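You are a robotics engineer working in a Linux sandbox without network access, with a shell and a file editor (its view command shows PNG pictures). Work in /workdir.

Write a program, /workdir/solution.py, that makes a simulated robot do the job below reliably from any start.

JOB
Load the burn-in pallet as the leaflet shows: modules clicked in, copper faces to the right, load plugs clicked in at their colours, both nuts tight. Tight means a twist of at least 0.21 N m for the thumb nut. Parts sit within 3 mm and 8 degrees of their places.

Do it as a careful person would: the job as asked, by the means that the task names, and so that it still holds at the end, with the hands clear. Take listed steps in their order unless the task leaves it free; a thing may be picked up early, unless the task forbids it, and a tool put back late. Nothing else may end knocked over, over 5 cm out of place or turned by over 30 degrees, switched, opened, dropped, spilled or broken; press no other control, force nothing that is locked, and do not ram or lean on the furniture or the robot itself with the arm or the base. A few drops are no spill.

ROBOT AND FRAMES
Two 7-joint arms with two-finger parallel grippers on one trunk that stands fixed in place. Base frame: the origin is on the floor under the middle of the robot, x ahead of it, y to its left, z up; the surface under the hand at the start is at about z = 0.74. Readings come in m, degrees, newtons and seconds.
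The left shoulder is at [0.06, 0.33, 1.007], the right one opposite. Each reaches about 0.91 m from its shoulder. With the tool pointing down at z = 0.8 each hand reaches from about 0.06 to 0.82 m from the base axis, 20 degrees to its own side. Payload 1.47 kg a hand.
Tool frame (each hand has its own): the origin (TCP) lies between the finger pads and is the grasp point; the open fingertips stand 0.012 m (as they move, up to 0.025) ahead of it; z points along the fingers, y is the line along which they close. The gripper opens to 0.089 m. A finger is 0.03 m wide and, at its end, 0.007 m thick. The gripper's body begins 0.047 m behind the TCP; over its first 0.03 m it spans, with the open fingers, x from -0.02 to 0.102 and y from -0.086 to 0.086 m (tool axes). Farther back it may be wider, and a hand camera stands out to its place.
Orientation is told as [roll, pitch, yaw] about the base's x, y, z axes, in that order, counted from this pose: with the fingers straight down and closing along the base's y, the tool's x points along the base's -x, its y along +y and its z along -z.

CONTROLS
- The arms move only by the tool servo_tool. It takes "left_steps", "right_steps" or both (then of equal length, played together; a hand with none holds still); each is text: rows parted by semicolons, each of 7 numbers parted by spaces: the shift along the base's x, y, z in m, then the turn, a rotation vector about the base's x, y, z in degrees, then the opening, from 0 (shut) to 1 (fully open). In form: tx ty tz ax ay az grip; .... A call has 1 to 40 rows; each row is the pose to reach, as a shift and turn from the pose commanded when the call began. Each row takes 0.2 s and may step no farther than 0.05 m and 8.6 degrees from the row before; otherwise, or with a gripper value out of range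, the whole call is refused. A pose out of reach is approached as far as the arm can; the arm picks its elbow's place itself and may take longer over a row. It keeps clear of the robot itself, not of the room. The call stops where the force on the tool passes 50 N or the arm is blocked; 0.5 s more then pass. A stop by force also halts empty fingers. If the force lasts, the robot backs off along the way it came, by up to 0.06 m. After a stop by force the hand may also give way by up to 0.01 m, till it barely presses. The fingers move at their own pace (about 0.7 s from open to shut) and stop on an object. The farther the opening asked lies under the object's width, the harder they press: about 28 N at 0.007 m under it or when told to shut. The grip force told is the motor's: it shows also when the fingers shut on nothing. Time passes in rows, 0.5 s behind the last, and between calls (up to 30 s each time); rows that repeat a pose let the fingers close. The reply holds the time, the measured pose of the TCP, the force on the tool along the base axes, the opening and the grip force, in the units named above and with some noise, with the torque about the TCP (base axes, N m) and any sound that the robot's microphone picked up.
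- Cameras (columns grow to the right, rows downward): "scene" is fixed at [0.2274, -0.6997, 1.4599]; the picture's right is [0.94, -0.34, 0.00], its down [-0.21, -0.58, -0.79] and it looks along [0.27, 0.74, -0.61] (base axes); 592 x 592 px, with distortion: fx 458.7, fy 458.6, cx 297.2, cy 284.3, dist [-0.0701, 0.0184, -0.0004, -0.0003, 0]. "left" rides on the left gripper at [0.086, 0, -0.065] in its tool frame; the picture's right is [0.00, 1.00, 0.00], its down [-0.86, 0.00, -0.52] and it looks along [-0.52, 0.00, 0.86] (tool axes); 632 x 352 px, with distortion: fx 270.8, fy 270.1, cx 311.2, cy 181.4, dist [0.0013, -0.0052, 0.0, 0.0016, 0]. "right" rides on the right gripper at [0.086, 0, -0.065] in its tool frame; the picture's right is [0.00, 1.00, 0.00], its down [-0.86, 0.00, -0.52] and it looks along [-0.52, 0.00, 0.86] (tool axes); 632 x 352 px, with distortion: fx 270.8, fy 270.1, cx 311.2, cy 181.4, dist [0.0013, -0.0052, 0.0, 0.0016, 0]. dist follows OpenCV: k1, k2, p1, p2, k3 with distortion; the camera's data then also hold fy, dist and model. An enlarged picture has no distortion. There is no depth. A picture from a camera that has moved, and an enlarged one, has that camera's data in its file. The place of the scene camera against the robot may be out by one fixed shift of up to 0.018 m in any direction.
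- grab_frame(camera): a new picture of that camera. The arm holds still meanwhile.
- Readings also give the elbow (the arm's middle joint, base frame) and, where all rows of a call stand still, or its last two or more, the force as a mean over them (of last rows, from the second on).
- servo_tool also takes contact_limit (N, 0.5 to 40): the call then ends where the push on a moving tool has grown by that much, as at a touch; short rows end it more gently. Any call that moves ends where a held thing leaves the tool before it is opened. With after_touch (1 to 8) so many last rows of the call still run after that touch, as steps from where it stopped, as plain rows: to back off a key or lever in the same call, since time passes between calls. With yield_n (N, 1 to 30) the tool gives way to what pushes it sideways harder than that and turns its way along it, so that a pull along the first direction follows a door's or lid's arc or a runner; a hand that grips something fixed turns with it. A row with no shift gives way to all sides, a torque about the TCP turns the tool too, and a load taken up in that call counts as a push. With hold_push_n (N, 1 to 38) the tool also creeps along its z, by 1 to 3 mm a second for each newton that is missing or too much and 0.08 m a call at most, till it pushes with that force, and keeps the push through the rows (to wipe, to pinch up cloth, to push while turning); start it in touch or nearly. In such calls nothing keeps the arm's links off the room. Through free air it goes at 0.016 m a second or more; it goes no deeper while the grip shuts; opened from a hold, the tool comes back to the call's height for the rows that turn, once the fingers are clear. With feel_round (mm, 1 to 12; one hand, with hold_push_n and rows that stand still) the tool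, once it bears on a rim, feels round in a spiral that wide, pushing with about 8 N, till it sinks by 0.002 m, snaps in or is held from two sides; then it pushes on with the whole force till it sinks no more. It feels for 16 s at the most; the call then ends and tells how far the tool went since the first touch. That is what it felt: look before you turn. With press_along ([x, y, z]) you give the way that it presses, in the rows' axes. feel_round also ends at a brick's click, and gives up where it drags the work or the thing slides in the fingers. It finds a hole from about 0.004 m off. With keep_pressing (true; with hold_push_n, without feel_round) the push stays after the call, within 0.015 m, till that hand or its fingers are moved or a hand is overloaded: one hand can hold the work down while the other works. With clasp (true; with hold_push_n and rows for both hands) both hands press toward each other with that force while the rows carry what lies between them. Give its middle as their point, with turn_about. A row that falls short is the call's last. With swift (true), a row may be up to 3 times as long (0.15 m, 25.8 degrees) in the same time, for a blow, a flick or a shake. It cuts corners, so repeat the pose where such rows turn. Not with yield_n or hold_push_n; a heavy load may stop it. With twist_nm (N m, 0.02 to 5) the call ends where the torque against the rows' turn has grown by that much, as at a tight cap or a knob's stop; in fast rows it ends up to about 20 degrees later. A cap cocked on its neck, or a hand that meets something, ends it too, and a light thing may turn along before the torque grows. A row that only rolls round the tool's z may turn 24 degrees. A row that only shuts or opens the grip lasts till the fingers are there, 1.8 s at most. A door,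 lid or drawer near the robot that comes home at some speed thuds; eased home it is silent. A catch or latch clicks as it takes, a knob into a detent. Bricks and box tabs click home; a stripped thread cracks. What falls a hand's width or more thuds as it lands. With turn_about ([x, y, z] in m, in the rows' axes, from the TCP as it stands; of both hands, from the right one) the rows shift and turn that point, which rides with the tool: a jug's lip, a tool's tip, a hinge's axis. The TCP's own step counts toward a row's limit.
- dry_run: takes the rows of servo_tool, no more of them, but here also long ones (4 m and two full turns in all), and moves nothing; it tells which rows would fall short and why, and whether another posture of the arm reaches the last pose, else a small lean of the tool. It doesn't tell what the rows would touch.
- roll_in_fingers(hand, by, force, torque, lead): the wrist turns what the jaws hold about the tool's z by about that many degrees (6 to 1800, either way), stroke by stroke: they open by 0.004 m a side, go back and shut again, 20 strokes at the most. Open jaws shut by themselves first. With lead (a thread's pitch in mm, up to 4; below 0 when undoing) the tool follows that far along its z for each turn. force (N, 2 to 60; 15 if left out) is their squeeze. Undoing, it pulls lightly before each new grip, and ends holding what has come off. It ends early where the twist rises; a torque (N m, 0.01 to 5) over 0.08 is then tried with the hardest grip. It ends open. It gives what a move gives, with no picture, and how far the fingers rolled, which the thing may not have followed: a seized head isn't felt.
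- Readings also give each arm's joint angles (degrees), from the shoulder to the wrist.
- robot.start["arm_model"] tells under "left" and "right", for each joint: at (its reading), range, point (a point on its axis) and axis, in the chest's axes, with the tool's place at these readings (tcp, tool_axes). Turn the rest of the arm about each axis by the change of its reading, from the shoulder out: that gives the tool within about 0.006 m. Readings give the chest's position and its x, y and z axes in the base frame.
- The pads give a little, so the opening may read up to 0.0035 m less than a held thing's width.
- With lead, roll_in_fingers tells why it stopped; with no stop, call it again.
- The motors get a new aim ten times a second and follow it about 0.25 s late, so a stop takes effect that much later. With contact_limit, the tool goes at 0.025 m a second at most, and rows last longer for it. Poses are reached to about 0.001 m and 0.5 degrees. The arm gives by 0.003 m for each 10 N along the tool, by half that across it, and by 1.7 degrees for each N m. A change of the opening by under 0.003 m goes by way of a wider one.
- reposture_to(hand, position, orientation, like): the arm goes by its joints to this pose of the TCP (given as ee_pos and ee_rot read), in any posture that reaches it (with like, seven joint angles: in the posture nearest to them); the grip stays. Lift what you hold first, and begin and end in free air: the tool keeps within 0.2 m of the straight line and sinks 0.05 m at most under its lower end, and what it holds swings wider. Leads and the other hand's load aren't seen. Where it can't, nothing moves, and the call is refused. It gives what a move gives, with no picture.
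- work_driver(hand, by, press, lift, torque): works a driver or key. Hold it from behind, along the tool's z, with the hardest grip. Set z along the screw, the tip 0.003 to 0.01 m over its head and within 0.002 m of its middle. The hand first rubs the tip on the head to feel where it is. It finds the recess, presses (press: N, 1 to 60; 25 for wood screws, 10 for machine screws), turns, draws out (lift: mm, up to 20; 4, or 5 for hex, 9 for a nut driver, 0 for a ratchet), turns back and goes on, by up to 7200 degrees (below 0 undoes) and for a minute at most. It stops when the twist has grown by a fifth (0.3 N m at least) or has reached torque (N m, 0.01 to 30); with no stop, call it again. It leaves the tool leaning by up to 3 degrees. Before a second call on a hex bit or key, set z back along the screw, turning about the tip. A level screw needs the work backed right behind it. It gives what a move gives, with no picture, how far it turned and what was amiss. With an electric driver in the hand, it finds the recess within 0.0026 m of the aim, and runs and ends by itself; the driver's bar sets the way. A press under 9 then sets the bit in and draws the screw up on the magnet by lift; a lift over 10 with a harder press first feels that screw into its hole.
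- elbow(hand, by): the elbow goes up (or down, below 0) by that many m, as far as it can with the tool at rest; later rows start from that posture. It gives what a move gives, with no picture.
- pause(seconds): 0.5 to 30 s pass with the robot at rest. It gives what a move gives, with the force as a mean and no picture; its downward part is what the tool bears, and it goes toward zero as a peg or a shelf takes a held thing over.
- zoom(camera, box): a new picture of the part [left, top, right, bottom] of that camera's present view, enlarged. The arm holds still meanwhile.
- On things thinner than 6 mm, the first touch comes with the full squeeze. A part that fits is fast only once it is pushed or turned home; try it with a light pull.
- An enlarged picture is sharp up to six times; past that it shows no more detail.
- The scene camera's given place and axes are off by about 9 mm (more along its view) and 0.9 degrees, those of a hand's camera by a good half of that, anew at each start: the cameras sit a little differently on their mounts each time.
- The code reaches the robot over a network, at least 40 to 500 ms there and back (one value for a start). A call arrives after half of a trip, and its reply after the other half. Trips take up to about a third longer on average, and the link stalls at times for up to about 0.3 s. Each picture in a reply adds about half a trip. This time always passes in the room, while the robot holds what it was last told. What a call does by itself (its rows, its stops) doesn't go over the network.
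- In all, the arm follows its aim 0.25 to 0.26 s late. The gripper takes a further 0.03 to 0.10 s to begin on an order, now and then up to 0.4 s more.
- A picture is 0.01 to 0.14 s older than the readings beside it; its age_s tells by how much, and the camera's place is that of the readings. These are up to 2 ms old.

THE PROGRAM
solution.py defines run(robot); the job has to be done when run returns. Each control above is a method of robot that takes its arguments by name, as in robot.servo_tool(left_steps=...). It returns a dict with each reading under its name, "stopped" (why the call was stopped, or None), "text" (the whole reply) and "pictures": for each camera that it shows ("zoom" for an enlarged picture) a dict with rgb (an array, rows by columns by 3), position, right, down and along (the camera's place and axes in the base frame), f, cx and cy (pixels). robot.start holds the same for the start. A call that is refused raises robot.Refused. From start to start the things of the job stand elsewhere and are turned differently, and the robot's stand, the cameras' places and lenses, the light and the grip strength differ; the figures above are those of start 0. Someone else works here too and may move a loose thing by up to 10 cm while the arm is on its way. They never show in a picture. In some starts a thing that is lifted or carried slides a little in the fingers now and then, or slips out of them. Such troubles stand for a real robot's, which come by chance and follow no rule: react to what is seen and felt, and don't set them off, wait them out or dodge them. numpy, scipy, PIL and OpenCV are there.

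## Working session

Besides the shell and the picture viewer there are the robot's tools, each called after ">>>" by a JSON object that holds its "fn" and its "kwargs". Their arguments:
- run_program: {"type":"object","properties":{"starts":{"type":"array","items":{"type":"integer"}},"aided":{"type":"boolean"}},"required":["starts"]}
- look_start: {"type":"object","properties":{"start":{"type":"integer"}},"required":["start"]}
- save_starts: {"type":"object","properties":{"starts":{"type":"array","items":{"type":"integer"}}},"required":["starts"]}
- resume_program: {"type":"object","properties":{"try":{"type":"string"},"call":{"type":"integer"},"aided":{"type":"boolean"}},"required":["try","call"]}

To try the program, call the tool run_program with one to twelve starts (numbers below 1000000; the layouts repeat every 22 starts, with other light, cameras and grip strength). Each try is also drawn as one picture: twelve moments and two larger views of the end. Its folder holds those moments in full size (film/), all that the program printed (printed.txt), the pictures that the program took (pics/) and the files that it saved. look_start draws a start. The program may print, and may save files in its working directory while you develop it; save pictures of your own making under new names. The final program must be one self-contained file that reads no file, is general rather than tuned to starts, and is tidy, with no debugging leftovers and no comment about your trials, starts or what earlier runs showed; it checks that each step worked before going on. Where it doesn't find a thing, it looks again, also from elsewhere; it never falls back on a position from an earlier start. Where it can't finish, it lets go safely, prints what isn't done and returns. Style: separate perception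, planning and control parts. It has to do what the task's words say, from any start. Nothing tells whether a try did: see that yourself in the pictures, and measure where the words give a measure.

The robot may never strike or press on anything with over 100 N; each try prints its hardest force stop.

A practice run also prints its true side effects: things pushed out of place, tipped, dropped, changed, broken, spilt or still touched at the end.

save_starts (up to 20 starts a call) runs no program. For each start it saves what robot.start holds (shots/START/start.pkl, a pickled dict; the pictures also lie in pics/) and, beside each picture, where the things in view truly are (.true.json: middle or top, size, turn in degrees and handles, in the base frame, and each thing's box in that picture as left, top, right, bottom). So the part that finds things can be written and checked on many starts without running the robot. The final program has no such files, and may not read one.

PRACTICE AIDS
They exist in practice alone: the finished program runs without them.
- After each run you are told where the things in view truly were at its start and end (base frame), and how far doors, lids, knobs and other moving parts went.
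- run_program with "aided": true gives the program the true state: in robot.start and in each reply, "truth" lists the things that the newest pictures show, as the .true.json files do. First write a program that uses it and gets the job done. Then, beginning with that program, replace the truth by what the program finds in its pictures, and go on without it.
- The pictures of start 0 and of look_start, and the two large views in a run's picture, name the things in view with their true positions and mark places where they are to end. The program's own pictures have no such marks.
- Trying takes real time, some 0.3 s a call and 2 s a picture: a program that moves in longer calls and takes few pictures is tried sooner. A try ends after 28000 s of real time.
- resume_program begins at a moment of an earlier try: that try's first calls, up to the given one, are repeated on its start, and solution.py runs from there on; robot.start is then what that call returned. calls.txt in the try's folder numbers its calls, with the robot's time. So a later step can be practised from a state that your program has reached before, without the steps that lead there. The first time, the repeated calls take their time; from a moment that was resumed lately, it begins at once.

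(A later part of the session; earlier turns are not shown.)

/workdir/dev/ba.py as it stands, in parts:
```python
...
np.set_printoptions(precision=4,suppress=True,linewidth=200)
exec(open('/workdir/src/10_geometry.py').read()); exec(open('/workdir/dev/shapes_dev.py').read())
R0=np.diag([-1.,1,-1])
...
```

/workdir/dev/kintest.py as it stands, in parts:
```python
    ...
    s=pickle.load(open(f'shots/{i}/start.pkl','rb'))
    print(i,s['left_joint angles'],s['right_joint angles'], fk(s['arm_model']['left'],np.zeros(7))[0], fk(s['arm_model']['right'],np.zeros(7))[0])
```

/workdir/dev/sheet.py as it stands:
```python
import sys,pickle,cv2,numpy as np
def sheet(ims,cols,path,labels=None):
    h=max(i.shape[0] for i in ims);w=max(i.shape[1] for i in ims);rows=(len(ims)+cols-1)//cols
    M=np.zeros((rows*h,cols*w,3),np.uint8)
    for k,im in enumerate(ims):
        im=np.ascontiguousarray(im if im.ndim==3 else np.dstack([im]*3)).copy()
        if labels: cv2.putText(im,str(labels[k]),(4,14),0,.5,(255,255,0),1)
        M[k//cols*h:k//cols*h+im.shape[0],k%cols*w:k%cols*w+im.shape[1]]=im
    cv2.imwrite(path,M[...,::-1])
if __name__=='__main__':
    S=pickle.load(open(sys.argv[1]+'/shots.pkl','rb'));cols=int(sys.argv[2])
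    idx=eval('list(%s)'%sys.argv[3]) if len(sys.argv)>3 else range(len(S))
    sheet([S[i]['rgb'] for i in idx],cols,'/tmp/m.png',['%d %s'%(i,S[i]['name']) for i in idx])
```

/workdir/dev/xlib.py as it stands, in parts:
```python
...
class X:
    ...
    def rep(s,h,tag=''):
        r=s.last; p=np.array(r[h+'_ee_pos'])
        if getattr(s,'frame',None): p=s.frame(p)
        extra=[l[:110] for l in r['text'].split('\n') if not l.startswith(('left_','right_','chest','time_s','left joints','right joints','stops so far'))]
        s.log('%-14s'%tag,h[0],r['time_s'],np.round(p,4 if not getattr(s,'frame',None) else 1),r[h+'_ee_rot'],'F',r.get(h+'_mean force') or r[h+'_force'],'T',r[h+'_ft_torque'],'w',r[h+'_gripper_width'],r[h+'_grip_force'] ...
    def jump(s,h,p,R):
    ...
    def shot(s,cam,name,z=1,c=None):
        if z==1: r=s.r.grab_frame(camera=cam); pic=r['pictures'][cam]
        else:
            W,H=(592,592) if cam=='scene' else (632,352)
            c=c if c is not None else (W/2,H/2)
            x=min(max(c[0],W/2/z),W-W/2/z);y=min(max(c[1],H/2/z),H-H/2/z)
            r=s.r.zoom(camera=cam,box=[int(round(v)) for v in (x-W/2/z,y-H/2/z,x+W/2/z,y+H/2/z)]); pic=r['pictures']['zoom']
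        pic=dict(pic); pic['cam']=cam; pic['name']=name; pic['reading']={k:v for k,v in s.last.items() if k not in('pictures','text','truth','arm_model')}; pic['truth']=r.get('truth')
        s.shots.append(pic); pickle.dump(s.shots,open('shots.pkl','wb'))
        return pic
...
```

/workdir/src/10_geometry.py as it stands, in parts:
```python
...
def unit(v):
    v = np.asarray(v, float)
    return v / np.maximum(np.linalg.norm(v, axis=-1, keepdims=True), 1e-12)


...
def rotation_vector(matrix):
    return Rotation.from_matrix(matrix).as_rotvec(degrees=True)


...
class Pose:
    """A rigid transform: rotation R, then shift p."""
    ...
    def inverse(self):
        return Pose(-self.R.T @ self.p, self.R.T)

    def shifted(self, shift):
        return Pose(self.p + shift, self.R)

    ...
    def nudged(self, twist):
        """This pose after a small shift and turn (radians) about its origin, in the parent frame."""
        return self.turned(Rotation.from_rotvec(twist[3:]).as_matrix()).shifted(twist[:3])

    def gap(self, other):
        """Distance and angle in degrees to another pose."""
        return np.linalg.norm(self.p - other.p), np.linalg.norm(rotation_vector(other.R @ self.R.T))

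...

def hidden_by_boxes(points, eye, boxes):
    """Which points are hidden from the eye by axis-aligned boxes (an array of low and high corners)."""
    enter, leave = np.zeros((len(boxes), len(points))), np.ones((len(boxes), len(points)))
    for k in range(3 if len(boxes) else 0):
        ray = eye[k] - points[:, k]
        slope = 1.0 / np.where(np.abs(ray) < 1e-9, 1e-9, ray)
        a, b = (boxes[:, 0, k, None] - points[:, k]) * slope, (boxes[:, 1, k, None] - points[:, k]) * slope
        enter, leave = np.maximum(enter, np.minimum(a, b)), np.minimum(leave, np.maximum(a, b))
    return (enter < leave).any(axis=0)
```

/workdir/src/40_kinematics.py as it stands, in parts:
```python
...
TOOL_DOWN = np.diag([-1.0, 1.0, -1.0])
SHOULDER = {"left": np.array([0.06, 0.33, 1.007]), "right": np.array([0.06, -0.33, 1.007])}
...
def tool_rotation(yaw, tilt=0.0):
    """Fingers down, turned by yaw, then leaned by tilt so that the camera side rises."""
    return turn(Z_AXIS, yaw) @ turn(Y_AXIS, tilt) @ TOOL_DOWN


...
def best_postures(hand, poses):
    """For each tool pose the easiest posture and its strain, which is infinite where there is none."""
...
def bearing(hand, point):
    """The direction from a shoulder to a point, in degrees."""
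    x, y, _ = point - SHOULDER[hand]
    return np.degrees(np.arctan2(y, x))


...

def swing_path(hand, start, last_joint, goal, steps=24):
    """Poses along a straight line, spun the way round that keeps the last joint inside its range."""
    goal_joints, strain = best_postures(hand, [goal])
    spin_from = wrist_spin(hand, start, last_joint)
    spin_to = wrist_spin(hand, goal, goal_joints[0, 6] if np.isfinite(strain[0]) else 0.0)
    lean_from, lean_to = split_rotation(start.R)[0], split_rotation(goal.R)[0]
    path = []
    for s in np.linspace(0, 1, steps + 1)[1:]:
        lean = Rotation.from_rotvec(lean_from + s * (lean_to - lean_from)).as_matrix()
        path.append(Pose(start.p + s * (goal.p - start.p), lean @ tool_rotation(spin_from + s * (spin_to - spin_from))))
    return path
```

```bash
cd /workdir; cut -c1-400 runs/010_start22/log.txt | sed -e "s/\['stopped in row.*/[STOP/" | grep -v '^rel\|^grip' ; python3 dev/sheet.py runs/010_start22 3 "(1,2,3,4,5,8,9,10,12,13,14,18)"; tail -22 runs/010_start22/calls.txt | cut -c1-100
```

```text
1797883188.5432422
jump           l 3.1 [-325.7 -208.   259.6] [0.3, -0.1, -179.8] F [0.9, 0.3, 0.6] T [-0.01, 0.01, 0.01] w 0.0886 0.1 
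jump           r 7.0 [433.5 -14.1 130.7] [-0.1, -27.9, 172.7] F [-0.8, -0.6, 0.6] T [-0.01, 0.0, 0.0] w 0.0887 0.2 
move           r 9.7 [433.1 -13.5  49.6] [-0.1, -28.0, 172.7] F [0.6, -0.4, -0.4] T [0.01, 0.0, 0.03] w 0.0502 0.0 
move           r 11.2 [433.4 -13.9  30.2] [-0.2, -27.9, 172.7] F [-0.2, 0.3, -0.3] T [0.01, -0.01, 0.04] w 0.0502 0.1 
grasp [-0.0002 -0.0224  0.029 ]
seat [-52.2332 -80.4     58.9949]
jump           r 18.6 [-52.5 -80.5 179.2] [-0.1, 61.8, 179.5] F [-0.3, 0.0, -0.6] T [0.02, 0.02, 0.03] w 0.0319 28.0 
move           r 20.0 [-50.1 -79.8  78.1] [-0.1, 61.9, 179.4] F [0.6, 0.3, 0.6] T [0.0, 0.04, 0.0] w 0.0319 28.1 
touch          r 22.1 [-52.1 -79.9  59. ] [-0.1, 62.1, 179.4] F [0.4, 0.7, -2.9] T [0.04, -0.01, -0.01] w 0.0319 27.9 ['heard: snap', 'stopped in row 5 (right hand): the force on the tool changed by as much as was asked; the commanded pose now l']
feel           r 39.7 [-50.6 -81.9  58. ] [2.5, 63.5, -178.8] F [0.23, -1.22, 7.29] T [0.1, -0.31, -0.33] w 0.032 27.3 ['the right tool went since the first touch: [-0.0019, -0.0015, -0.0012]']
     ['the right tool went since the first touch: [-0.0019, -0.0015, -0.0012]']
jump           r 47.0 [ 574.6 -197.8  259.7] [-0.1, 0.2, 179.9] F [0.1, 0.2, 0.4] T [-0.02, 0.0, -0.03] w 0.042 0.1 
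move           l 48.7 [-389.6   -4.8  212.6] [0.2, 0.1, -159.9] F [0.2, -0.4, 0.9] T [0.02, 0.04, -0.02] w 0.0444 0.1 
move           l 50.3 [-387.6   -5.2   66. ] [0.2, 0.0, -160.0] F [1.0, -0.4, -1.3] T [0.01, -0.04, 0.0] w 0.0444 0.0 
move           l 56.1 [-152.3   27.8  200.7] [0.3, 0.0, 165.1] F [-0.2, 0.0, -0.1] T [-0.01, 0.02, 0.01] w 0.0222 27.9 
move           l 57.8 [-150.7   27.7  176.3] [0.3, 0.0, 165.0] F [-0.6, 0.6, 0.2] T [0.0, -0.03, 0.02] w 0.0222 27.6 
touch          l 59.1 [-150.3   26.9  172.2] [0.2, 0.0, 165.0] F [0.5, -0.6, 0.4] T [-0.01, -0.02, -0.03] w 0.0222 28.1 [STOP
feel           l 70.0 [-149.6   22.5   92.3] [0.7, 0.1, 165.0] F [-0.01, -0.29, 1.76] T [0.0, 0.0, -0.03] w 0.0222 27.6 ['the left tool went since the first touch: [-0.0048, -0.0008, -0.0798]']
     ['the left tool went since the first touch: [-0.0048, -0.0008, -0.0798]']
sleeve down    l 71.6 [-149.5   22.5   80.1] [0.7, 0.2, 165.0] F [-0.1, -0.6, 0.1] T [-0.02, -0.03, 0.02] w 0.0222 28.2 [STOP
move           l 76.4 [-137.6  161.   209.7] [-0.2, 7.9, 175.0] F [0.4, 0.5, -0.6] T [0.0, 0.02, 0.0] w 0.0445 0.1 
move           l 78.0 [-138.9  158.4   66.8] [-0.2, 7.9, 175.0] F [-0.2, -0.6, -0.4] T [0.04, 0.01, 0.0] w 0.0445 0.1 
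move           l 84.4 [148.   22.2 201.2] [0.1, 7.9, 165.0] F [-0.2, 0.0, 0.1] T [-0.03, 0.02, 0.01] w 0.0221 27.7 
move           l 86.0 [148.   21.3 178. ] [0.1, 7.9, 165.0] F [0.3, 0.1, 0.6] T [0.01, -0.01, -0.03] w 0.0221 28.0 
touch          l 87.3 [148.6  22.  173.1] [0.1, 7.9, 165.0] F [-0.5, 0.3, -0.8] T [0.02, 0.0, 0.01] w 0.0221 28.3 [STOP
feel           l 99.9 [149.6  22.5  94.1] [0.2, 8.2, 164.9] F [3.05, -3.29, 0.83] T [-0.01, -0.03, 0.01] w 0.0221 28.2 
     []
sleeve down    l 101.5 [149.7  22.4  81. ] [0.1, 8.1, 164.9] F [2.2, -2.7, 0.4] T [-0.02, -0.03, -0.01] w 0.0221 28.2 [STOP
move           l 107.4 [-10.9 116.4 205.7] [-0.1, 0.1, 90.4] F [-0.2, 0.0, -0.3] T [0.02, 0.01, 0.02] w 0.0447 0.1 
move           l 109.1 [-12.5 118.5  29.8] [-0.2, 0.1, 90.6] F [0.5, -0.1, 3.7] T [-0.01, 0.13, 0.0] w 0.0447 0.0 
move           l 113.9 [ -1.   23.6 141.2] [-0.1, -0.1, 89.5] F [-0.2, 0.4, -3.1] T [0.05, 0.05, 0.0] w 0.0282 27.8 
move           l 114.8 [ -1.5  23.4 136.5] [-0.1, -0.1, 89.5] F [-0.6, -0.8, -1.6] T [0.02, 0.0, -0.01] w 0.0282 28.3 
touch          l 116.2 [ -0.1  24.1 134.9] [-0.1, -0.1, 89.5] F [0.1, 0.7, -2.5] T [0.1, 0.02, 0.0] w 0.0282 28.3 [STOP
feel           l 124.1 [ -2.3  23.2 108.6] [0.0, -0.4, 89.8] F [-0.13, -0.05, 2.69] T [0.01, -0.02, -0.01] w 0.0282 28.5 ['the left tool went since the first touch: [-0.0016, 0.0023, -0.0264]', 'stopped in row 3 (left hand): it sank and bears again, or is held from two sides; the commanded pose is now th']
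     ['the left tool went since the first touch: [-0.0016, 0.0023, -0.0264]', 'stopped in row 3 (left hand): it sank and bears again, or is held from two sides; the commanded pose is now the measured one']
bar down       l 125.2 [ -2.2  23.3 108.6] [0.0, -0.4, 89.8] F [-0.5, 0.1, -2.9] T [0.13, -0.02, -0.01] w 0.0282 27.3 [STOP
move           l 131.0 [-327.3 -159.2  261. ] [-0.2, 0.1, 170.2] F [-0.2, 0.1, 0.7] T [0.02, -0.04, -0.01] w 0.0497 0.1 
move           r 134.0 [310.5  25.  180.5] [-0.1, 0.2, -160.2] F [-0.5, -0.8, 0.0] T [-0.01, 0.02, -0.02] w 0.0492 0.1 
move           r 135.6 [312.5  22.8  31.4] [-0.1, 0.1, -160.2] F [1.0, 0.4, -0.7] T [0.02, 0.0, 0.02] w 0.0486 0.0 
move           r 141.6 [150.6  26.1 153.4] [-0.1, 0.1, -160.2] F [0.9, 0.5, 0.2] T [-0.06, -0.01, -0.03] w 0.0295 27.9 
move           r 143.3 [150.1  26.  140.7] [-0.1, 0.2, -160.2] F [-0.1, 0.4, -0.5] T [0.02, 0.0, -0.02] w 0.0295 27.7 
touch          r 144.7 [149.   25.8 137.4] [-0.1, 0.1, -160.2] F [0.0, -0.3, -0.6] T [0.03, -0.03, 0.0] w 0.0295 27.4 [STOP
feel           r 149.3 [150.7  24.6 131.7] [-0.1, 0.6, -160.2] F [-0.29, -0.39, 4.34] T [-0.03, -0.01, -0.02] w 0.0291 27.8 ['the right tool went since the first touch: [-0.0022, -0.0021, -0.0053]', 'stopped in row 3 (right hand): it sank and bears again, or is held from two sides; the commanded pose is now t']
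     ['the right tool went since the first touch: [-0.0022, -0.0021, -0.0053]', 'stopped in row 3 (right hand): it sank and bears again, or is held from two sides; the commanded pose is now the measured one']
roll           r 177.9 [150.8  25.3 130.1] [-0.2, 0.7, -160.3] F [-0.19, -0.04, 0.0] T [-0.03, -0.01, 0.01] w 0.0445 0.1 ['fingers rolled: 360.0', 'strokes: 4']
     ['fingers rolled: 360.0', 'strokes: 4']
roll           r 239.7 [150.6  25.  126.6] [-0.8, -0.5, 39.2] F [0.08, 0.07, -0.08] T [-0.02, 0.02, 0.01] w 0.0445 0.1 ['fingers rolled: 1060.0', 'strokes: 7']
     ['fingers rolled: 1060.0', 'strokes: 7']
roll           r 299.7 [150.5  25.3 124.2] [-0.6, -0.2, 38.8] F [0.12, -0.04, -0.21] T [-0.01, 0.03, -0.02] w 0.0445 0.1 ['fingers rolled: 900.0', 'strokes: 6']
     ['fingers rolled: 900.0', 'strokes: 6']
roll           r 320.2 [150.6  25.2 124.4] [0.3, 0.5, -164.8] F [0.09, -0.16, -0.27] T [0.0, -0.02, 0.0] w 0.0445 0.0 ['fingers rolled: 11.0', 'strokes: 2', 'stopped: the twist at the wrist rose to the torque asked for']
     ['fingers rolled: 11.0', 'strokes: 2', 'stopped: the twist at the wrist rose to the torque asked for']
1797883646.0456195
58 128.0 s servo_tool
59 128.2 s zoom
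60 131.0 s servo_tool
61 134.0 s servo_tool
62 135.6 s servo_tool
63 137.7 s servo_tool
64 139.1 s servo_tool
65 139.3 s zoom
66 141.6 s servo_tool
67 143.3 s servo_tool
68 143.4 s zoom
69 144.7 s servo_tool
70 149.3 s servo_tool
71 149.4 s zoom
72 177.9 s roll_in_fingers
73 178.1 s zoom
74 239.7 s roll_in_fingers
75 239.9 s zoom
76 299.7 s roll_in_fingers
77 299.9 s zoom
78 320.2 s roll_in_fingers
79 320.4 s zoom
```

View /tmp/m.png

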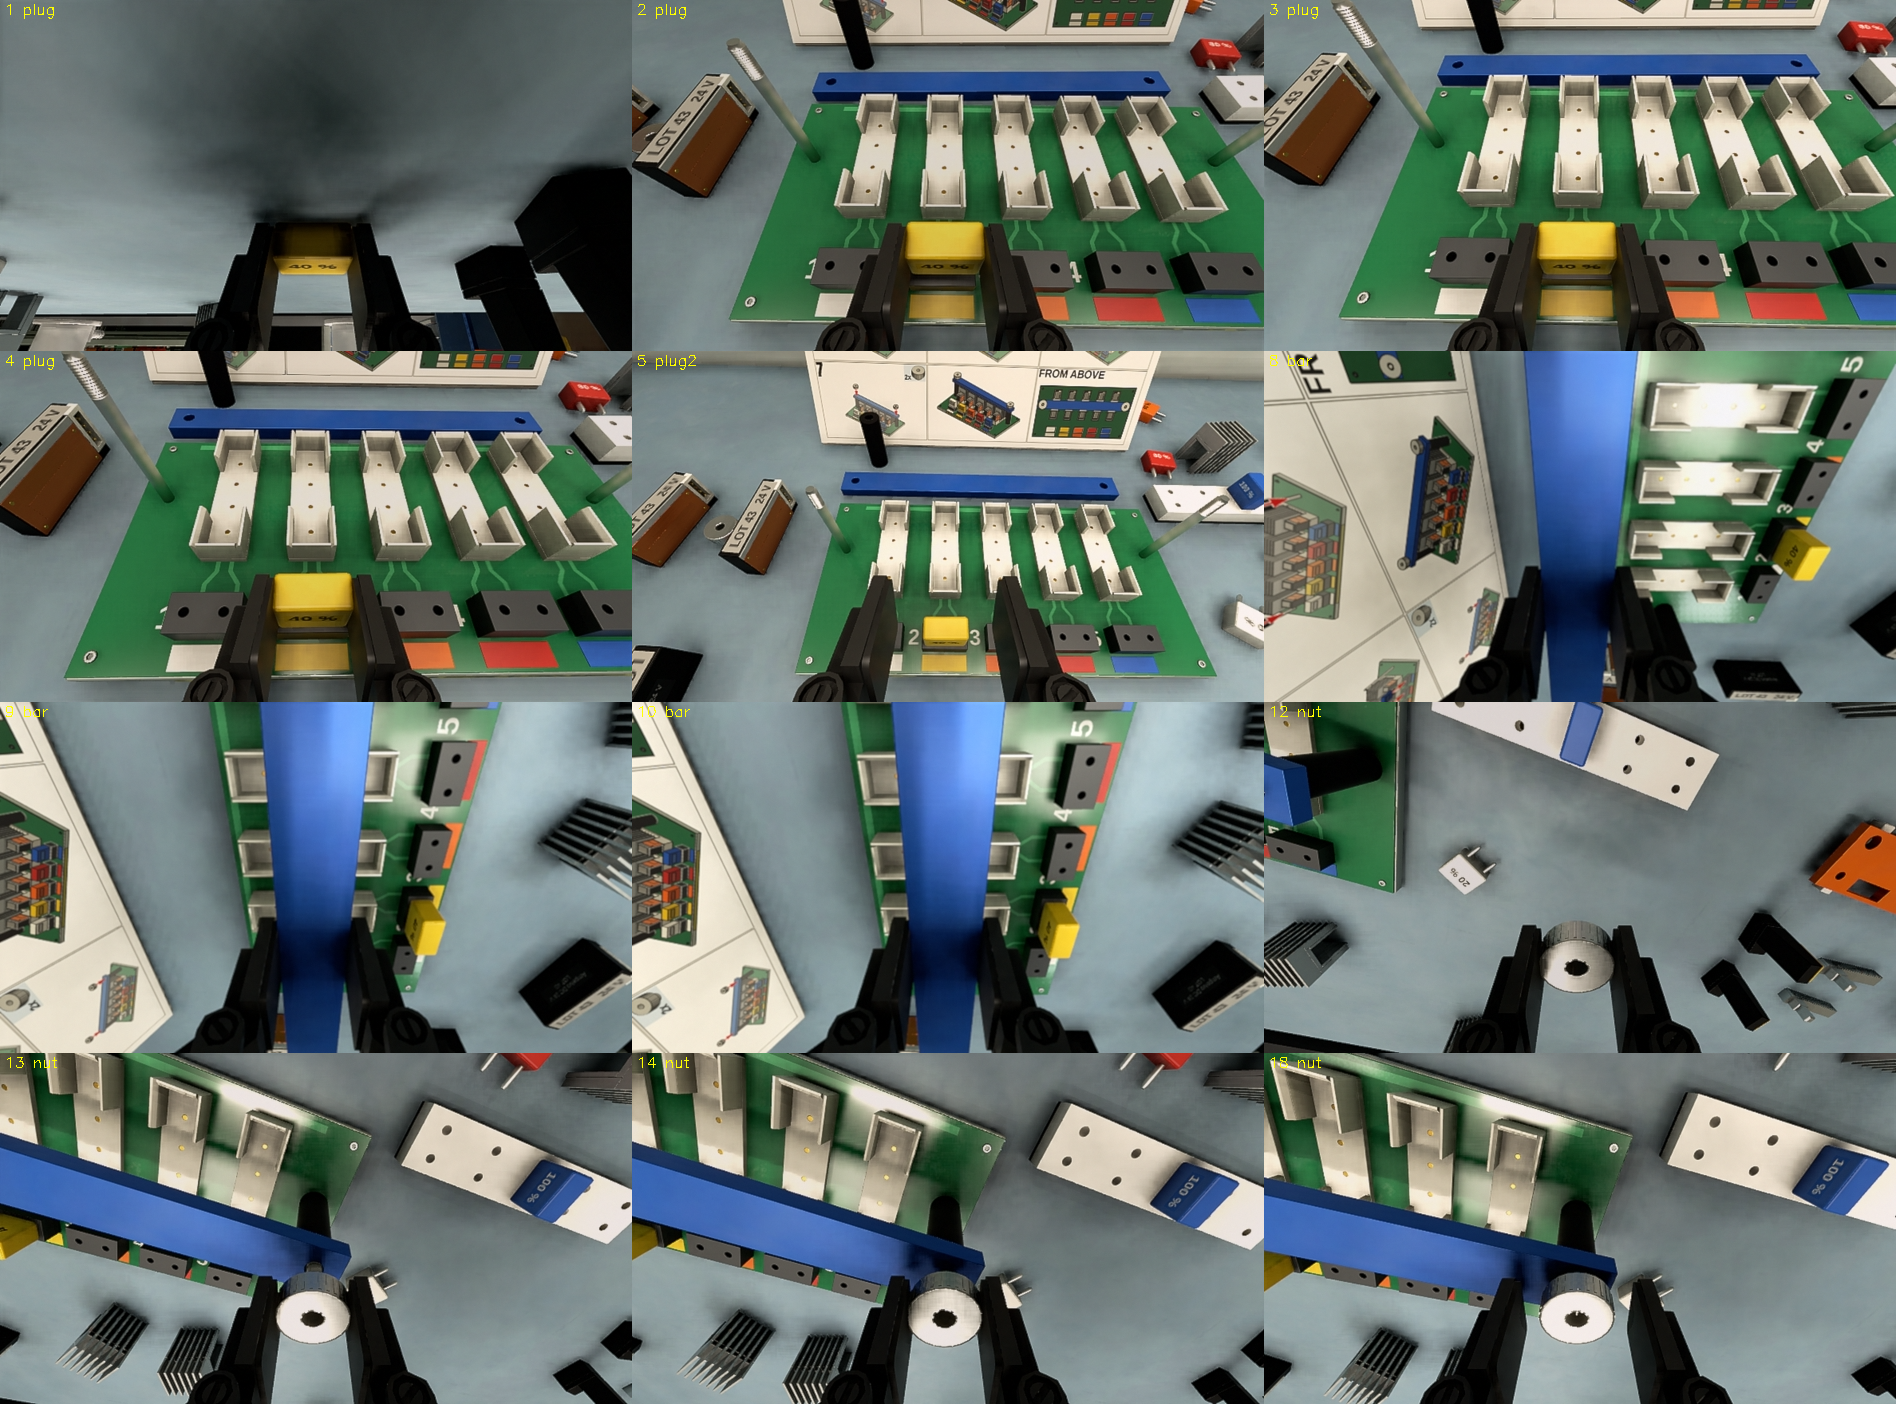

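```bash
cd /workdir; cat > src/50_arm.py <<'E'
# =============================================================================
# Control: one arm
# =============================================================================

FULL_OPENING = 0.089
ROW_SHIFT, ROW_TURN, CALL_ROWS, CALL_TURN = 0.047, 8.2, 40, 160.0
WHOLE_PICTURE = (0, 0, 632, 352)


class Arm:
    """Moves one hand through absolute poses and keeps its latest readings."""

    def __init__(self, robot, hand):
        self.robot, self.hand = robot, hand
        self.reply = robot.start
        self.offsets = [np.zeros(3)]
        self.aim, self.steady_moves = self.reading, 0
        self.opening = FULL_OPENING

    def _read(self, name):
        return self.reply[f"{self.hand}_{name}"]

    @property
    def reading(self):
        return Pose(self._read("ee_pos"), Rotation.from_euler("xyz", self._read("ee_rot"), degrees=True).as_matrix() @ TOOL_DOWN)

    @property
    def offset(self):
        """What to add to the arm's readings so that they agree with its camera's places."""
        return np.median(self.offsets[-15:], axis=0)

    @property
    def pose(self):
        return self.reading.shifted(self.offset)

    @property
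    def target(self):
        """The pose that the arm was last told to hold."""
        return self.aim.shifted(self.offset)

    @property
    def joints(self):
        return np.array(self._read("joint angles"))

    @property
    def width(self):
        return self._read("gripper_width")

    @property
    def force(self):
        return np.array(self.reply.get(f"{self.hand}_mean force") or self._read("force"))

    @property
    def torque(self):
        return np.array(self._read("ft_torque"))

    @property
    def heard_click(self):
        return any(word in str(self.reply.get("heard", "")) for word in ("snap", "click"))

    def _take(self, reply, aim=None):
        """Note a reply. Where the commanded pose is not known, the readings are averaged to find it."""
        self.reply = reply
        distance, angle = aim.gap(self.reading) if aim else (np.inf, np.inf)
        if reply["stopped"] or distance > 0.004 or angle > 1.5:
            self.aim, self.steady_moves = self.reading, 0
            return False
        self.steady_moves = min(self.steady_moves + 1, 6)
        self.aim = aim.toward(self.reading, 1.0 / (self.steady_moves + 1))
        return True

    def _servo(self, poses, **options):
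        grip = np.clip(self.opening / FULL_OPENING, 0.0, 1.0)
        rows = [(*(pose.p - self.aim.p), *rotation_vector(pose.R @ self.aim.R.T), grip) for pose in poses]
        text = "; ".join(" ".join(f"{value:.5f}" for value in row) for row in rows)
        return self.robot.servo_tool(**{f"{self.hand}_steps": text}, **options)

    def follow(self, path, step=ROW_SHIFT, **options):
        """Move through the poses of a path; True if the hand arrived."""
        path = [self.aim] + [pose.shifted(-self.offset) for pose in path]
        rows = evenly_spaced(path, step, ROW_TURN)
        while rows:
            call = list(itertools.takewhile(lambda pose: self.aim.gap(pose)[1] < CALL_TURN, rows[:CALL_ROWS]))
            rows = rows[len(call):]
            if not self._take(self._servo(call, **options), call[-1]):
                return False
        return True

    def move(self, pose, **options):
        return self.follow([pose], **options)

    def touch(self, pose, force, step=0.005):
        """Move slowly toward a pose; True if something was met on the way."""
        return not self.move(pose, step=step, contact_limit=force)

    def jump(self, pose):
        """Go to a pose by the joints, into the easiest posture."""
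        joints, strain = best_postures(self.hand, [pose])
        like = {"like": joints[0].tolist()} if np.isfinite(strain[0]) else {}
        aim = pose.shifted(-self.offset)
        angles = Rotation.from_matrix(aim.R @ TOOL_DOWN).as_euler("xyz", degrees=True)
        self.steady_moves = 6
        reply = self.robot.reposture_to(hand=self.hand, position=aim.p.tolist(), orientation=angles.tolist(), **like)
        return self._take(reply, aim)

    def set_fingers(self, opening):
        self.opening = opening
        self.reply = self._servo([self.aim] * 2)

    def rest(self, seconds=0.5):
        self.reply = self.robot.pause(seconds=seconds)

    def picture(self, box=WHOLE_PICTURE):
        picture = self.robot.zoom(camera=self.hand, box=[int(round(v)) for v in box])["pictures"]["zoom"]
        self.offsets.append(tool_of(picture).p - self.reading.p)
        return picture
E
python3 - <<'E'
s=open('/workdir/src/10_geometry.py').read()
s=s.replace('''    def gap(self, other):''','''    def toward(self, other, share):
        """The pose that lies a share of the way to another."""
        twist = np.hstack([other.p - self.p, np.radians(rotation_vector(other.R @ self.R.T))])
        return self.nudged(share * twist)

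    def gap(self, other):''')
s=s.replace('''def hidden_by_boxes''','''def evenly_spaced(path, shift, degrees):
    """Poses along a path, after its first, no farther apart than a shift and a turn; corners are kept."""
    poses = []
    for a, b in zip(path, path[1:]):
        distance, angle = a.gap(b)
        count = max(1, int(np.ceil(max(distance / shift, angle / degrees))))
        poses += [a.toward(b, (k + 1) / count) for k in range(count)]
    return poses


def hidden_by_boxes''')
open('/workdir/src/10_geometry.py','w').write(s)
s=open('/workdir/src/40_kinematics.py').read()
s=s.replace("def swing_path(hand, start, last_joint, goal, steps=24):","def swing_path(hand, start, last_joint, goal):")
s=s.replace("""    path = []
    for s in""","""    swing = abs(spin_to - spin_from) + np.degrees(np.linalg.norm(lean_to - lean_from))
    steps = int(np.ceil(max(swing / 8.0, start.gap(goal)[0] / 0.046, 1)))
    path = []
    for s in""")
open('/workdir/src/40_kinematics.py','w').write(s)
E
cat > dev/load.py <<'E'
"""Executes the source parts into the importing module (development)."""
import os,glob
os.environ['OPENBLAS_NUM_THREADS']='1'
def load(ns,skip=()):
    for f in sorted(glob.glob('/workdir/src/*.py')):
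        if not any(k in f for k in skip): exec(compile(open(f).read(),f,'exec'),ns)
    ns['np'].set_printoptions(precision=4,suppress=True,linewidth=200)
E
cat > src/30_views.py <<'E'
NOMINAL_CAMERA = Pose((0.08625, 0.0, -0.0641), np.array([(0, -0.8558, -0.5173), (1, 0, 0), (0, -0.5173, 0.8558)]))


def camera_of(picture):
    u, _, v = np.linalg.svd(np.column_stack([picture[axis] for axis in ("right", "down", "along")]))
    return Pose(picture["position"], u @ v)


def tool_of(picture):
    return camera_of(picture) * NOMINAL_CAMERA.inverse()


def viewing_pose(target, distance, yaw, tilt):
    """The tool pose from which the camera faces a point."""
    camera = Pose(R=tool_rotation(yaw, tilt)) * NOMINAL_CAMERA
    return Pose(target - distance * camera.R[:, 2] - camera.p, tool_rotation(yaw, tilt))
E
cat > solution.py <<'E'
import sys,time,pickle; sys.path.insert(0,'/workdir/dev')
from load import load
load(globals())
def run(robot):
    t0=time.time(); log=open('log.txt','w'); shots=[]; truth={}
    arms={h:Arm(robot,h) for h in ('left','right')}
    def park(h): return Pose((.30,.55 if h=='left' else -.55,1.06),tool_rotation(180+(35 if h=='left' else -35),0))
    def go(a,pose):
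        ok=a.follow(swing_path(a.hand,a.target,a.joints[6],pose)); q,s=best_postures(a.hand,[pose])
        print(a.hand,ok,pose.p,a.joints,q[0].round(0),s.round(2),file=log,flush=True)
    def shot(a,name):
        a.rest()
        r=robot.zoom(camera=a.hand,box=list(WHOLE_PICTURE)); p=dict(r['pictures']['zoom']); p.update(cam=a.hand,name=name,reading={k:v for k,v in a.reply.items() if k not in('pictures','text','truth','arm_model')})
        for t in r.get('truth') or []: truth[(t['name'],tuple(t['centre']))]=t
        shots.append(p)
    def survey(h):
        ys=(.47,.17) if h=='left' else (-.42,-.12)
        for x,y in ((.44,ys[0]),(.59,ys[0]),(.74,ys[0]),(.74,ys[1]),(.59,ys[1]),(.44,ys[1])):
            t={.44:20,.59:31,.74:31}[x]; R=tool_rotation(180,t)
            go(arms[h],Pose(np.array([x+(.03 if t==20 else 0),y,1.08])-R@NOMINAL_CAMERA.p,R)); shot(arms[h],'survey')
    def cal(h):
        P=np.array([t for k,t in truth.items() if k[0]=='burn-in pallet'][0]['centre']); P[2]=.755
        b=bearing(h,P)
        for dy,t,d in ((0,31,.26),(80,5,.27),(0,-10,.25),(-80,5,.27)):
            for k in range(12):
                pose=viewing_pose(P-k*.012*unit((P-SHOULDER[h])*[1,1,0]),d,b+180+dy,t)
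                if best_postures(h,[pose])[1][0]<1.5: break
            go(arms[h],pose); shot(arms[h],'cal')
    for h in arms: arms[h].jump(park(h))
    for h in arms:
        survey(h); cal(h); go(arms[h],park(h))
    pickle.dump(shots,open('shots.pkl','wb')); pickle.dump(list(truth.values()),open('truth.pkl','wb'))
    print(t0,time.time(),file=log,flush=True)
E
python3 - <<'E'
import sys; sys.path.insert(0,'/workdir/dev')
from load import load
load(globals())
for h,ys in (('left',(.47,.17)),('right',(-.42,-.12))):
    for x,y in ((.44,ys[0]),(.59,ys[0]),(.74,ys[0]),(.74,ys[1]),(.59,ys[1]),(.44,ys[1])):
        t={.44:20,.59:31,.74:31}[x]; R=tool_rotation(180,t); p=Pose(np.array([x+(.03 if t==20 else 0),y,1.08])-R@NOMINAL_CAMERA.p,R)
        print(h,p.p,*best_postures(h,[p]))
    print(best_postures(h,[Pose((.30,.55 if h=='left' else -.55,1.06),tool_rotation(180+(35 if h=='left' else -35),0))]))
print(NOMINAL_CAMERA.R)
E
```

```text
left [0.4109 0.47   0.9903] [[-11.1704 -33.3585 -13.301  148.9082   0.8127  45.2982 -24.    ]] [0.2436]
left [0.5491 0.47   0.9806] [[ 17.7464 -11.8241 -35.0015 137.2623   6.7651  23.0155 -24.    ]] [0.1038]
left [0.6991 0.47   0.9806] [[-33.7156  17.7214  21.9027 105.7796   1.9435  27.5619 -16.    ]] [0.0539]
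left [0.6991 0.17   0.9806] [[ 23.8415  17.7451  -9.2424 104.1612 -10.9491  28.7844  24.    ]] [0.0557]
left [0.5491 0.17   0.9806] [[-28.7635 -12.6594  48.2581 135.8372  -3.3798  23.514   24.    ]] [0.1052]
left [0.4109 0.17   0.9903] [[ 20.4559 -30.5623   7.6266 147.2342  -7.3815  45.5292  32.    ]] [0.2301]
(array([[-43.7298, -30.0028,   0.933 , 129.515 ,   0.473 ,  80.4848,  -8.    ]]), array([0.3603]))
right [ 0.4109 -0.42    0.9903] [[ -8.4013 -37.2285  -8.0423 152.0078   0.6117  45.6416 -16.    ]] [0.2746]
right [ 0.5491 -0.42    0.9806] [[  8.7241 -12.9933 -20.0585 140.1723   4.7503  21.7239 -16.    ]] [0.1033]
right [ 0.6991 -0.42    0.9806] [[-29.8715  15.8739  22.5299 108.5052  -2.2762  26.1349  -8.    ]] [0.0543]
right [ 0.6991 -0.12    0.9806] [[ 41.1708  22.0642 -23.8518  99.8596  -3.8887  30.6754  24.    ]] [0.0573]
right [ 0.5491 -0.12    0.9806] [[-41.7316 -11.7413  66.416  131.2916  -6.3704  25.5539  32.    ]] [0.1047]
right [ 0.4109 -0.12    0.9903] [[ 23.7327 -24.7838  11.1268 142.4191  -9.1563  45.709   40.    ]] [0.2042]
(array([[-43.7298, -30.0028,   0.933 , 129.515 ,   0.473 ,  80.4848,  -8.    ]]), array([0.3603]))
[[ 0.     -0.8558 -0.5173]
 [ 1.      0.      0.    ]
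 [ 0.     -0.5173  0.8558]]
```

>>> {"fn": "run_program", "kwargs": {"starts": [1,2,3,4,5,6], "aided": true}}

```text
start 1: the program ran to its end; ended at 93 s after 64 calls; force stops 0; side effects: none; picture: runs/011_start1/film.png
truly, at the start (base frame, m): burn-in pallet middle [0.465, -0.021, 0.793], turned 157.0 degrees; locking bar middle [0.744, -0.017, 0.746], turned -87.0 degrees; heat sink middle [0.359, -0.241, 0.767], turned 156.0 degrees; heat sink middle [0.79, -0.268, 0.767], turned 145.0 degrees; heat sink middle [0.772, -0.387, 0.767], turned -148.0 degrees; heat sink middle [0.541, -0.304, 0.767], turned 142.0 degrees; heat sink middle [0.459, -0.503, 0.767], turned -80.0 degrees; long sleeve middle [0.67, 0.374, 0.773], turned 164.0 degrees; long sleeve middle [0.728, 0.434, 0.773], turned 104.0 degrees; power module middle [0.594, 0.177, 0.761], turned 104.0 degrees; power module middle [0.48, 0.179, 0.761], turned -85.0 degrees; power module middle [0.54, 0.286, 0.761], turned 95.0 degrees; power module middle [0.668, 0.213, 0.761], turned 4.0 degrees; power module middle [0.732, 0.326, 0.761], turned 13.0 degrees; white load plug middle [0.676, -0.259, 0.768], turned 7.0 degrees; yellow load plug middle [0.686, -0.334, 0.768], turned 7.0 degrees
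truly, at the end (base frame, m): burn-in pallet middle [0.465, -0.021, 0.793], turned 157.0 degrees; locking bar middle [0.744, -0.017, 0.746], turned -87.0 degrees; heat sink middle [0.359, -0.241, 0.767], turned 156.0 degrees; heat sink middle [0.79, -0.268, 0.767], turned 145.0 degrees; heat sink middle [0.772, -0.387, 0.767], turned -148.0 degrees; heat sink middle [0.541, -0.304, 0.767], turned 142.0 degrees; heat sink middle [0.459, -0.503, 0.767], turned -80.0 degrees; long sleeve middle [0.67, 0.374, 0.773], turned 164.0 degrees; long sleeve middle [0.728, 0.434, 0.773], turned 104.0 degrees; power module middle [0.594, 0.177, 0.761], turned 104.0 degrees; power module middle [0.48, 0.179, 0.761], turned -85.0 degrees; power module middle [0.54, 0.286, 0.761], turned 95.0 degrees; power module middle [0.668, 0.213, 0.761], turned 4.0 degrees; power module middle [0.732, 0.326, 0.761], turned 13.0 degrees; white load plug middle [0.676, -0.259, 0.768], turned 7.0 degrees; yellow load plug middle [0.686, -0.334, 0.768], turned 7.0 degrees

start 2: the program ran to its end; ended at 89 s after 64 calls; force stops 0; side effects: none; picture: runs/011_start2/film.png
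truly, at the start (base frame, m): burn-in pallet middle [0.589, -0.024, 0.793], turned -89.0 degrees; locking bar middle [0.758, -0.012, 0.746], turned -92.0 degrees; heat sink middle [0.429, -0.109, 0.767], turned 176.0 degrees; heat sink middle [0.52, -0.276, 0.767], turned 24.0 degrees; heat sink middle [0.669, -0.492, 0.767], turned -4.0 degrees; heat sink middle [0.613, -0.253, 0.767], turned 174.0 degrees; heat sink middle [0.871, -0.326, 0.767], turned 126.0 degrees; long sleeve middle [0.566, 0.228, 0.773], turned -12.0 degrees; long sleeve middle [0.313, 0.211, 0.773], turned 75.0 degrees; power module middle [0.43, 0.107, 0.761], turned 82.0 degrees; power module middle [0.408, 0.163, 0.761], turned -107.0 degrees; power module middle [0.518, 0.313, 0.761], turned -155.0 degrees; power module middle [0.729, 0.212, 0.761], turned 91.0 degrees; power module middle [0.653, 0.303, 0.761], turned -65.0 degrees; white load plug middle [0.834, -0.249, 0.748], turned -137.0 degrees; yellow load plug middle [0.78, -0.357, 0.748], turned 85.0 degrees
truly, at the end (base frame, m): burn-in pallet middle [0.589, -0.024, 0.793], turned -89.0 degrees; locking bar middle [0.758, -0.012, 0.746], turned -92.0 degrees; heat sink middle [0.429, -0.109, 0.767], turned 176.0 degrees; heat sink middle [0.52, -0.276, 0.767], turned 24.0 degrees; heat sink middle [0.669, -0.492, 0.767], turned -4.0 degrees; heat sink middle [0.613, -0.253, 0.767], turned 174.0 degrees; heat sink middle [0.871, -0.326, 0.767], turned 126.0 degrees; long sleeve middle [0.566, 0.228, 0.773], turned -12.0 degrees; long sleeve middle [0.313, 0.211, 0.773], turned 75.0 degrees; power module middle [0.43, 0.107, 0.761], turned 82.0 degrees; power module middle [0.408, 0.163, 0.761], turned -107.0 degrees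; power module middle [0.518, 0.313, 0.761], turned -155.0 degrees; power module middle [0.729, 0.212, 0.761], turned 91.0 degrees; power module middle [0.653, 0.303, 0.761], turned -65.0 degrees; white load plug middle [0.834, -0.249, 0.748], turned -137.0 degrees; yellow load plug middle [0.78, -0.357, 0.748], turned 85.0 degrees

start 3: the program ran to its end; ended at 94 s after 64 calls; force stops 0; side effects: none; picture: runs/011_start3/film.png
truly, at the start (base frame, m): burn-in pallet middle [0.6, 0.125, 0.793], turned -93.0 degrees; locking bar middle [0.755, 0.124, 0.746], turned -88.0 degrees; heat sink middle [0.532, -0.185, 0.767], turned -100.0 degrees; heat sink middle [0.417, 0.184, 0.767], turned -89.0 degrees; heat sink middle [0.365, -0.146, 0.767], turned -64.0 degrees; heat sink middle [0.689, -0.352, 0.767], turned 158.0 degrees; heat sink middle [0.34, -0.037, 0.767], turned -130.0 degrees; long sleeve middle [0.611, 0.551, 0.773], turned -43.0 degrees; long sleeve middle [0.346, 0.431, 0.773], turned -61.0 degrees; power module middle [0.365, 0.318, 0.761], turned 69.0 degrees; power module middle [0.551, 0.358, 0.761], turned -73.0 degrees; power module middle [0.427, 0.4, 0.761], turned 98.0 degrees; power module middle [0.669, 0.374, 0.761], turned -92.0 degrees; power module middle [0.664, 0.423, 0.761], turned 88.0 degrees; white load plug middle [0.505, -0.09, 0.748], turned -160.0 degrees; yellow load plug middle [0.617, -0.174, 0.748], turned -110.0 degrees
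truly, at the end (base frame, m): burn-in pallet middle [0.6, 0.125, 0.793], turned -93.0 degrees; locking bar middle [0.755, 0.124, 0.746], turned -88.0 degrees; heat sink middle [0.532, -0.185, 0.767], turned -100.0 degrees; heat sink middle [0.417, 0.184, 0.767], turned -89.0 degrees; heat sink middle [0.365, -0.146, 0.767], turned -64.0 degrees; heat sink middle [0.689, -0.352, 0.767], turned 158.0 degrees; heat sink middle [0.34, -0.037, 0.767], turned -130.0 degrees; long sleeve middle [0.611, 0.551, 0.773], turned -43.0 degrees; long sleeve middle [0.346, 0.431, 0.773], turned -61.0 degrees; power module middle [0.365, 0.318, 0.761], turned 69.0 degrees; power module middle [0.551, 0.358, 0.761], turned -73.0 degrees; power module middle [0.427, 0.4, 0.761], turned 98.0 degrees; power module middle [0.669, 0.374, 0.761], turned -92.0 degrees; power module middle [0.664, 0.423, 0.761], turned 88.0 degrees; white load plug middle [0.505, -0.09, 0.748], turned -160.0 degrees; yellow load plug middle [0.617, -0.174, 0.748], turned -110.0 degrees

start 4: the program ran to its end; ended at 102 s after 64 calls; force stops 0; side effects: none; picture: runs/011_start4/film.png
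truly, at the start (base frame, m): burn-in pallet middle [0.585, 0.105, 0.793], turned -91.0 degrees; locking bar middle [0.756, 0.033, 0.746], turned -88.0 degrees; heat sink middle [0.444, -0.356, 0.767], turned 65.0 degrees; heat sink middle [0.421, 0.163, 0.767], turned -146.0 degrees; heat sink middle [0.543, -0.23, 0.767], turned 20.0 degrees; heat sink middle [0.705, -0.36, 0.767], turned -161.0 degrees; heat sink middle [0.798, -0.194, 0.767], turned 54.0 degrees; long sleeve middle [0.642, 0.485, 0.773], turned 104.0 degrees; long sleeve middle [0.58, 0.312, 0.773], turned 175.0 degrees; power module middle [0.422, 0.271, 0.761], turned -122.0 degrees; power module middle [0.427, 0.391, 0.761], turned 110.0 degrees; power module middle [0.552, 0.469, 0.761], turned -130.0 degrees; power module middle [0.71, 0.286, 0.761], turned -6.0 degrees; power module middle [0.651, 0.419, 0.761], turned -51.0 degrees; white load plug middle [0.698, -0.177, 0.768], turned 0.0 degrees; yellow load plug middle [0.567, -0.123, 0.748], turned -22.0 degrees
truly, at the end (base frame, m): burn-in pallet middle [0.585, 0.105, 0.793], turned -91.0 degrees; locking bar middle [0.756, 0.033, 0.746], turned -88.0 degrees; heat sink middle [0.444, -0.356, 0.767], turned 65.0 degrees; heat sink middle [0.421, 0.163, 0.767], turned -146.0 degrees; heat sink middle [0.543, -0.23, 0.767], turned 20.0 degrees; heat sink middle [0.705, -0.36, 0.767], turned -161.0 degrees; heat sink middle [0.798, -0.194, 0.767], turned 54.0 degrees; long sleeve middle [0.642, 0.485, 0.773], turned 104.0 degrees; long sleeve middle [0.58, 0.312, 0.773], turned 175.0 degrees; power module middle [0.422, 0.271, 0.761], turned -122.0 degrees; power module middle [0.427, 0.391, 0.761], turned 110.0 degrees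; power module middle [0.552, 0.469, 0.761], turned -130.0 degrees; power module middle [0.71, 0.286, 0.761], turned -6.0 degrees; power module middle [0.651, 0.419, 0.761], turned -51.0 degrees; white load plug middle [0.698, -0.177, 0.768], turned 0.0 degrees; yellow load plug middle [0.567, -0.123, 0.748], turned -22.0 degrees

start 5: the program ran to its end; ended at 89 s after 64 calls; force stops 0; side effects: none; picture: runs/011_start5/film.png
truly, at the start (base frame, m): burn-in pallet middle [0.596, -0.015, 0.793], turned -91.0 degrees; locking bar middle [0.739, -0.015, 0.746], turned -83.0 degrees; heat sink middle [0.452, -0.161, 0.767], turned -9.0 degrees; heat sink middle [0.48, -0.382, 0.767], turned 168.0 degrees; heat sink middle [0.665, -0.452, 0.767], turned -90.0 degrees; heat sink middle [0.768, -0.321, 0.767], turned 160.0 degrees; heat sink middle [0.384, -0.252, 0.767], turned 100.0 degrees; long sleeve middle [0.428, 0.261, 0.773], turned -133.0 degrees; long sleeve middle [0.775, 0.288, 0.773], turned -116.0 degrees; power module middle [0.441, 0.143, 0.761], turned -118.0 degrees; power module middle [0.553, 0.282, 0.761], turned -114.0 degrees; power module middle [0.528, 0.368, 0.761], turned -53.0 degrees; power module middle [0.649, 0.225, 0.761], turned -93.0 degrees; power module middle [0.738, 0.349, 0.761], turned 103.0 degrees; white load plug middle [0.547, -0.235, 0.748], turned -2.0 degrees; yellow load plug middle [0.656, -0.351, 0.748], turned -177.0 degrees
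truly, at the end (base frame, m): burn-in pallet middle [0.596, -0.015, 0.793], turned -91.0 degrees; locking bar middle [0.739, -0.015, 0.746], turned -83.0 degrees; heat sink middle [0.452, -0.161, 0.767], turned -9.0 degrees; heat sink middle [0.48, -0.382, 0.767], turned 168.0 degrees; heat sink middle [0.665, -0.452, 0.767], turned -90.0 degrees; heat sink middle [0.768, -0.321, 0.767], turned 160.0 degrees; heat sink middle [0.384, -0.252, 0.767], turned 100.0 degrees; long sleeve middle [0.428, 0.261, 0.773], turned -133.0 degrees; long sleeve middle [0.775, 0.288, 0.773], turned -116.0 degrees; power module middle [0.441, 0.143, 0.761], turned -118.0 degrees; power module middle [0.553, 0.282, 0.761], turned -114.0 degrees; power module middle [0.528, 0.368, 0.761], turned -53.0 degrees; power module middle [0.649, 0.225, 0.761], turned -93.0 degrees; power module middle [0.738, 0.349, 0.761], turned 103.0 degrees; white load plug middle [0.547, -0.235, 0.748], turned -2.0 degrees; yellow load plug middle [0.656, -0.351, 0.748], turned -177.0 degrees

start 6: the program ran to its end; ended at 87 s after 64 calls; force stops 0; side effects: none; picture: runs/011_start6/film.png
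truly, at the start (base frame, m): burn-in pallet middle [0.583, -0.02, 0.793], turned -90.0 degrees; locking bar middle [0.734, 0.003, 0.746], turned -92.0 degrees; heat sink middle [0.406, 0.018, 0.767], turned 20.0 degrees; heat sink middle [0.363, -0.324, 0.767], turned -74.0 degrees; heat sink middle [0.34, -0.088, 0.767], turned -153.0 degrees; heat sink middle [0.442, -0.135, 0.767], turned -15.0 degrees; heat sink middle [0.785, -0.343, 0.767], turned -144.0 degrees; long sleeve middle [0.633, 0.439, 0.773], turned -142.0 degrees; long sleeve middle [0.446, 0.343, 0.773], turned 0.0 degrees; power module middle [0.439, 0.174, 0.761], turned 138.0 degrees; power module middle [0.569, 0.294, 0.761], turned -165.0 degrees; power module middle [0.354, 0.249, 0.761], turned -167.0 degrees; power module middle [0.553, 0.198, 0.761], turned -83.0 degrees; power module middle [0.682, 0.251, 0.761], turned -61.0 degrees; white load plug middle [0.705, -0.283, 0.768], turned -2.0 degrees; yellow load plug middle [0.478, -0.395, 0.748], turned -177.0 degrees
truly, at the end (base frame, m): burn-in pallet middle [0.583, -0.02, 0.793], turned -90.0 degrees; locking bar middle [0.734, 0.003, 0.746], turned -92.0 degrees; heat sink middle [0.406, 0.018, 0.767], turned 20.0 degrees; heat sink middle [0.363, -0.324, 0.767], turned -74.0 degrees; heat sink middle [0.34, -0.088, 0.767], turned -153.0 degrees; heat sink middle [0.442, -0.135, 0.767], turned -15.0 degrees; heat sink middle [0.785, -0.343, 0.767], turned -144.0 degrees; long sleeve middle [0.633, 0.439, 0.773], turned -142.0 degrees; long sleeve middle [0.446, 0.343, 0.773], turned 0.0 degrees; power module middle [0.439, 0.174, 0.761], turned 138.0 degrees; power module middle [0.569, 0.294, 0.761], turned -165.0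 degrees; power module middle [0.354, 0.249, 0.761], turned -167.0 degrees; power module middle [0.553, 0.198, 0.761], turned -83.0 degrees; power module middle [0.682, 0.251, 0.761], turned -61.0 degrees; white load plug middle [0.705, -0.283, 0.768], turned -2.0 degrees; yellow load plug middle [0.478, -0.395, 0.748], turned -177.0 degrees
```

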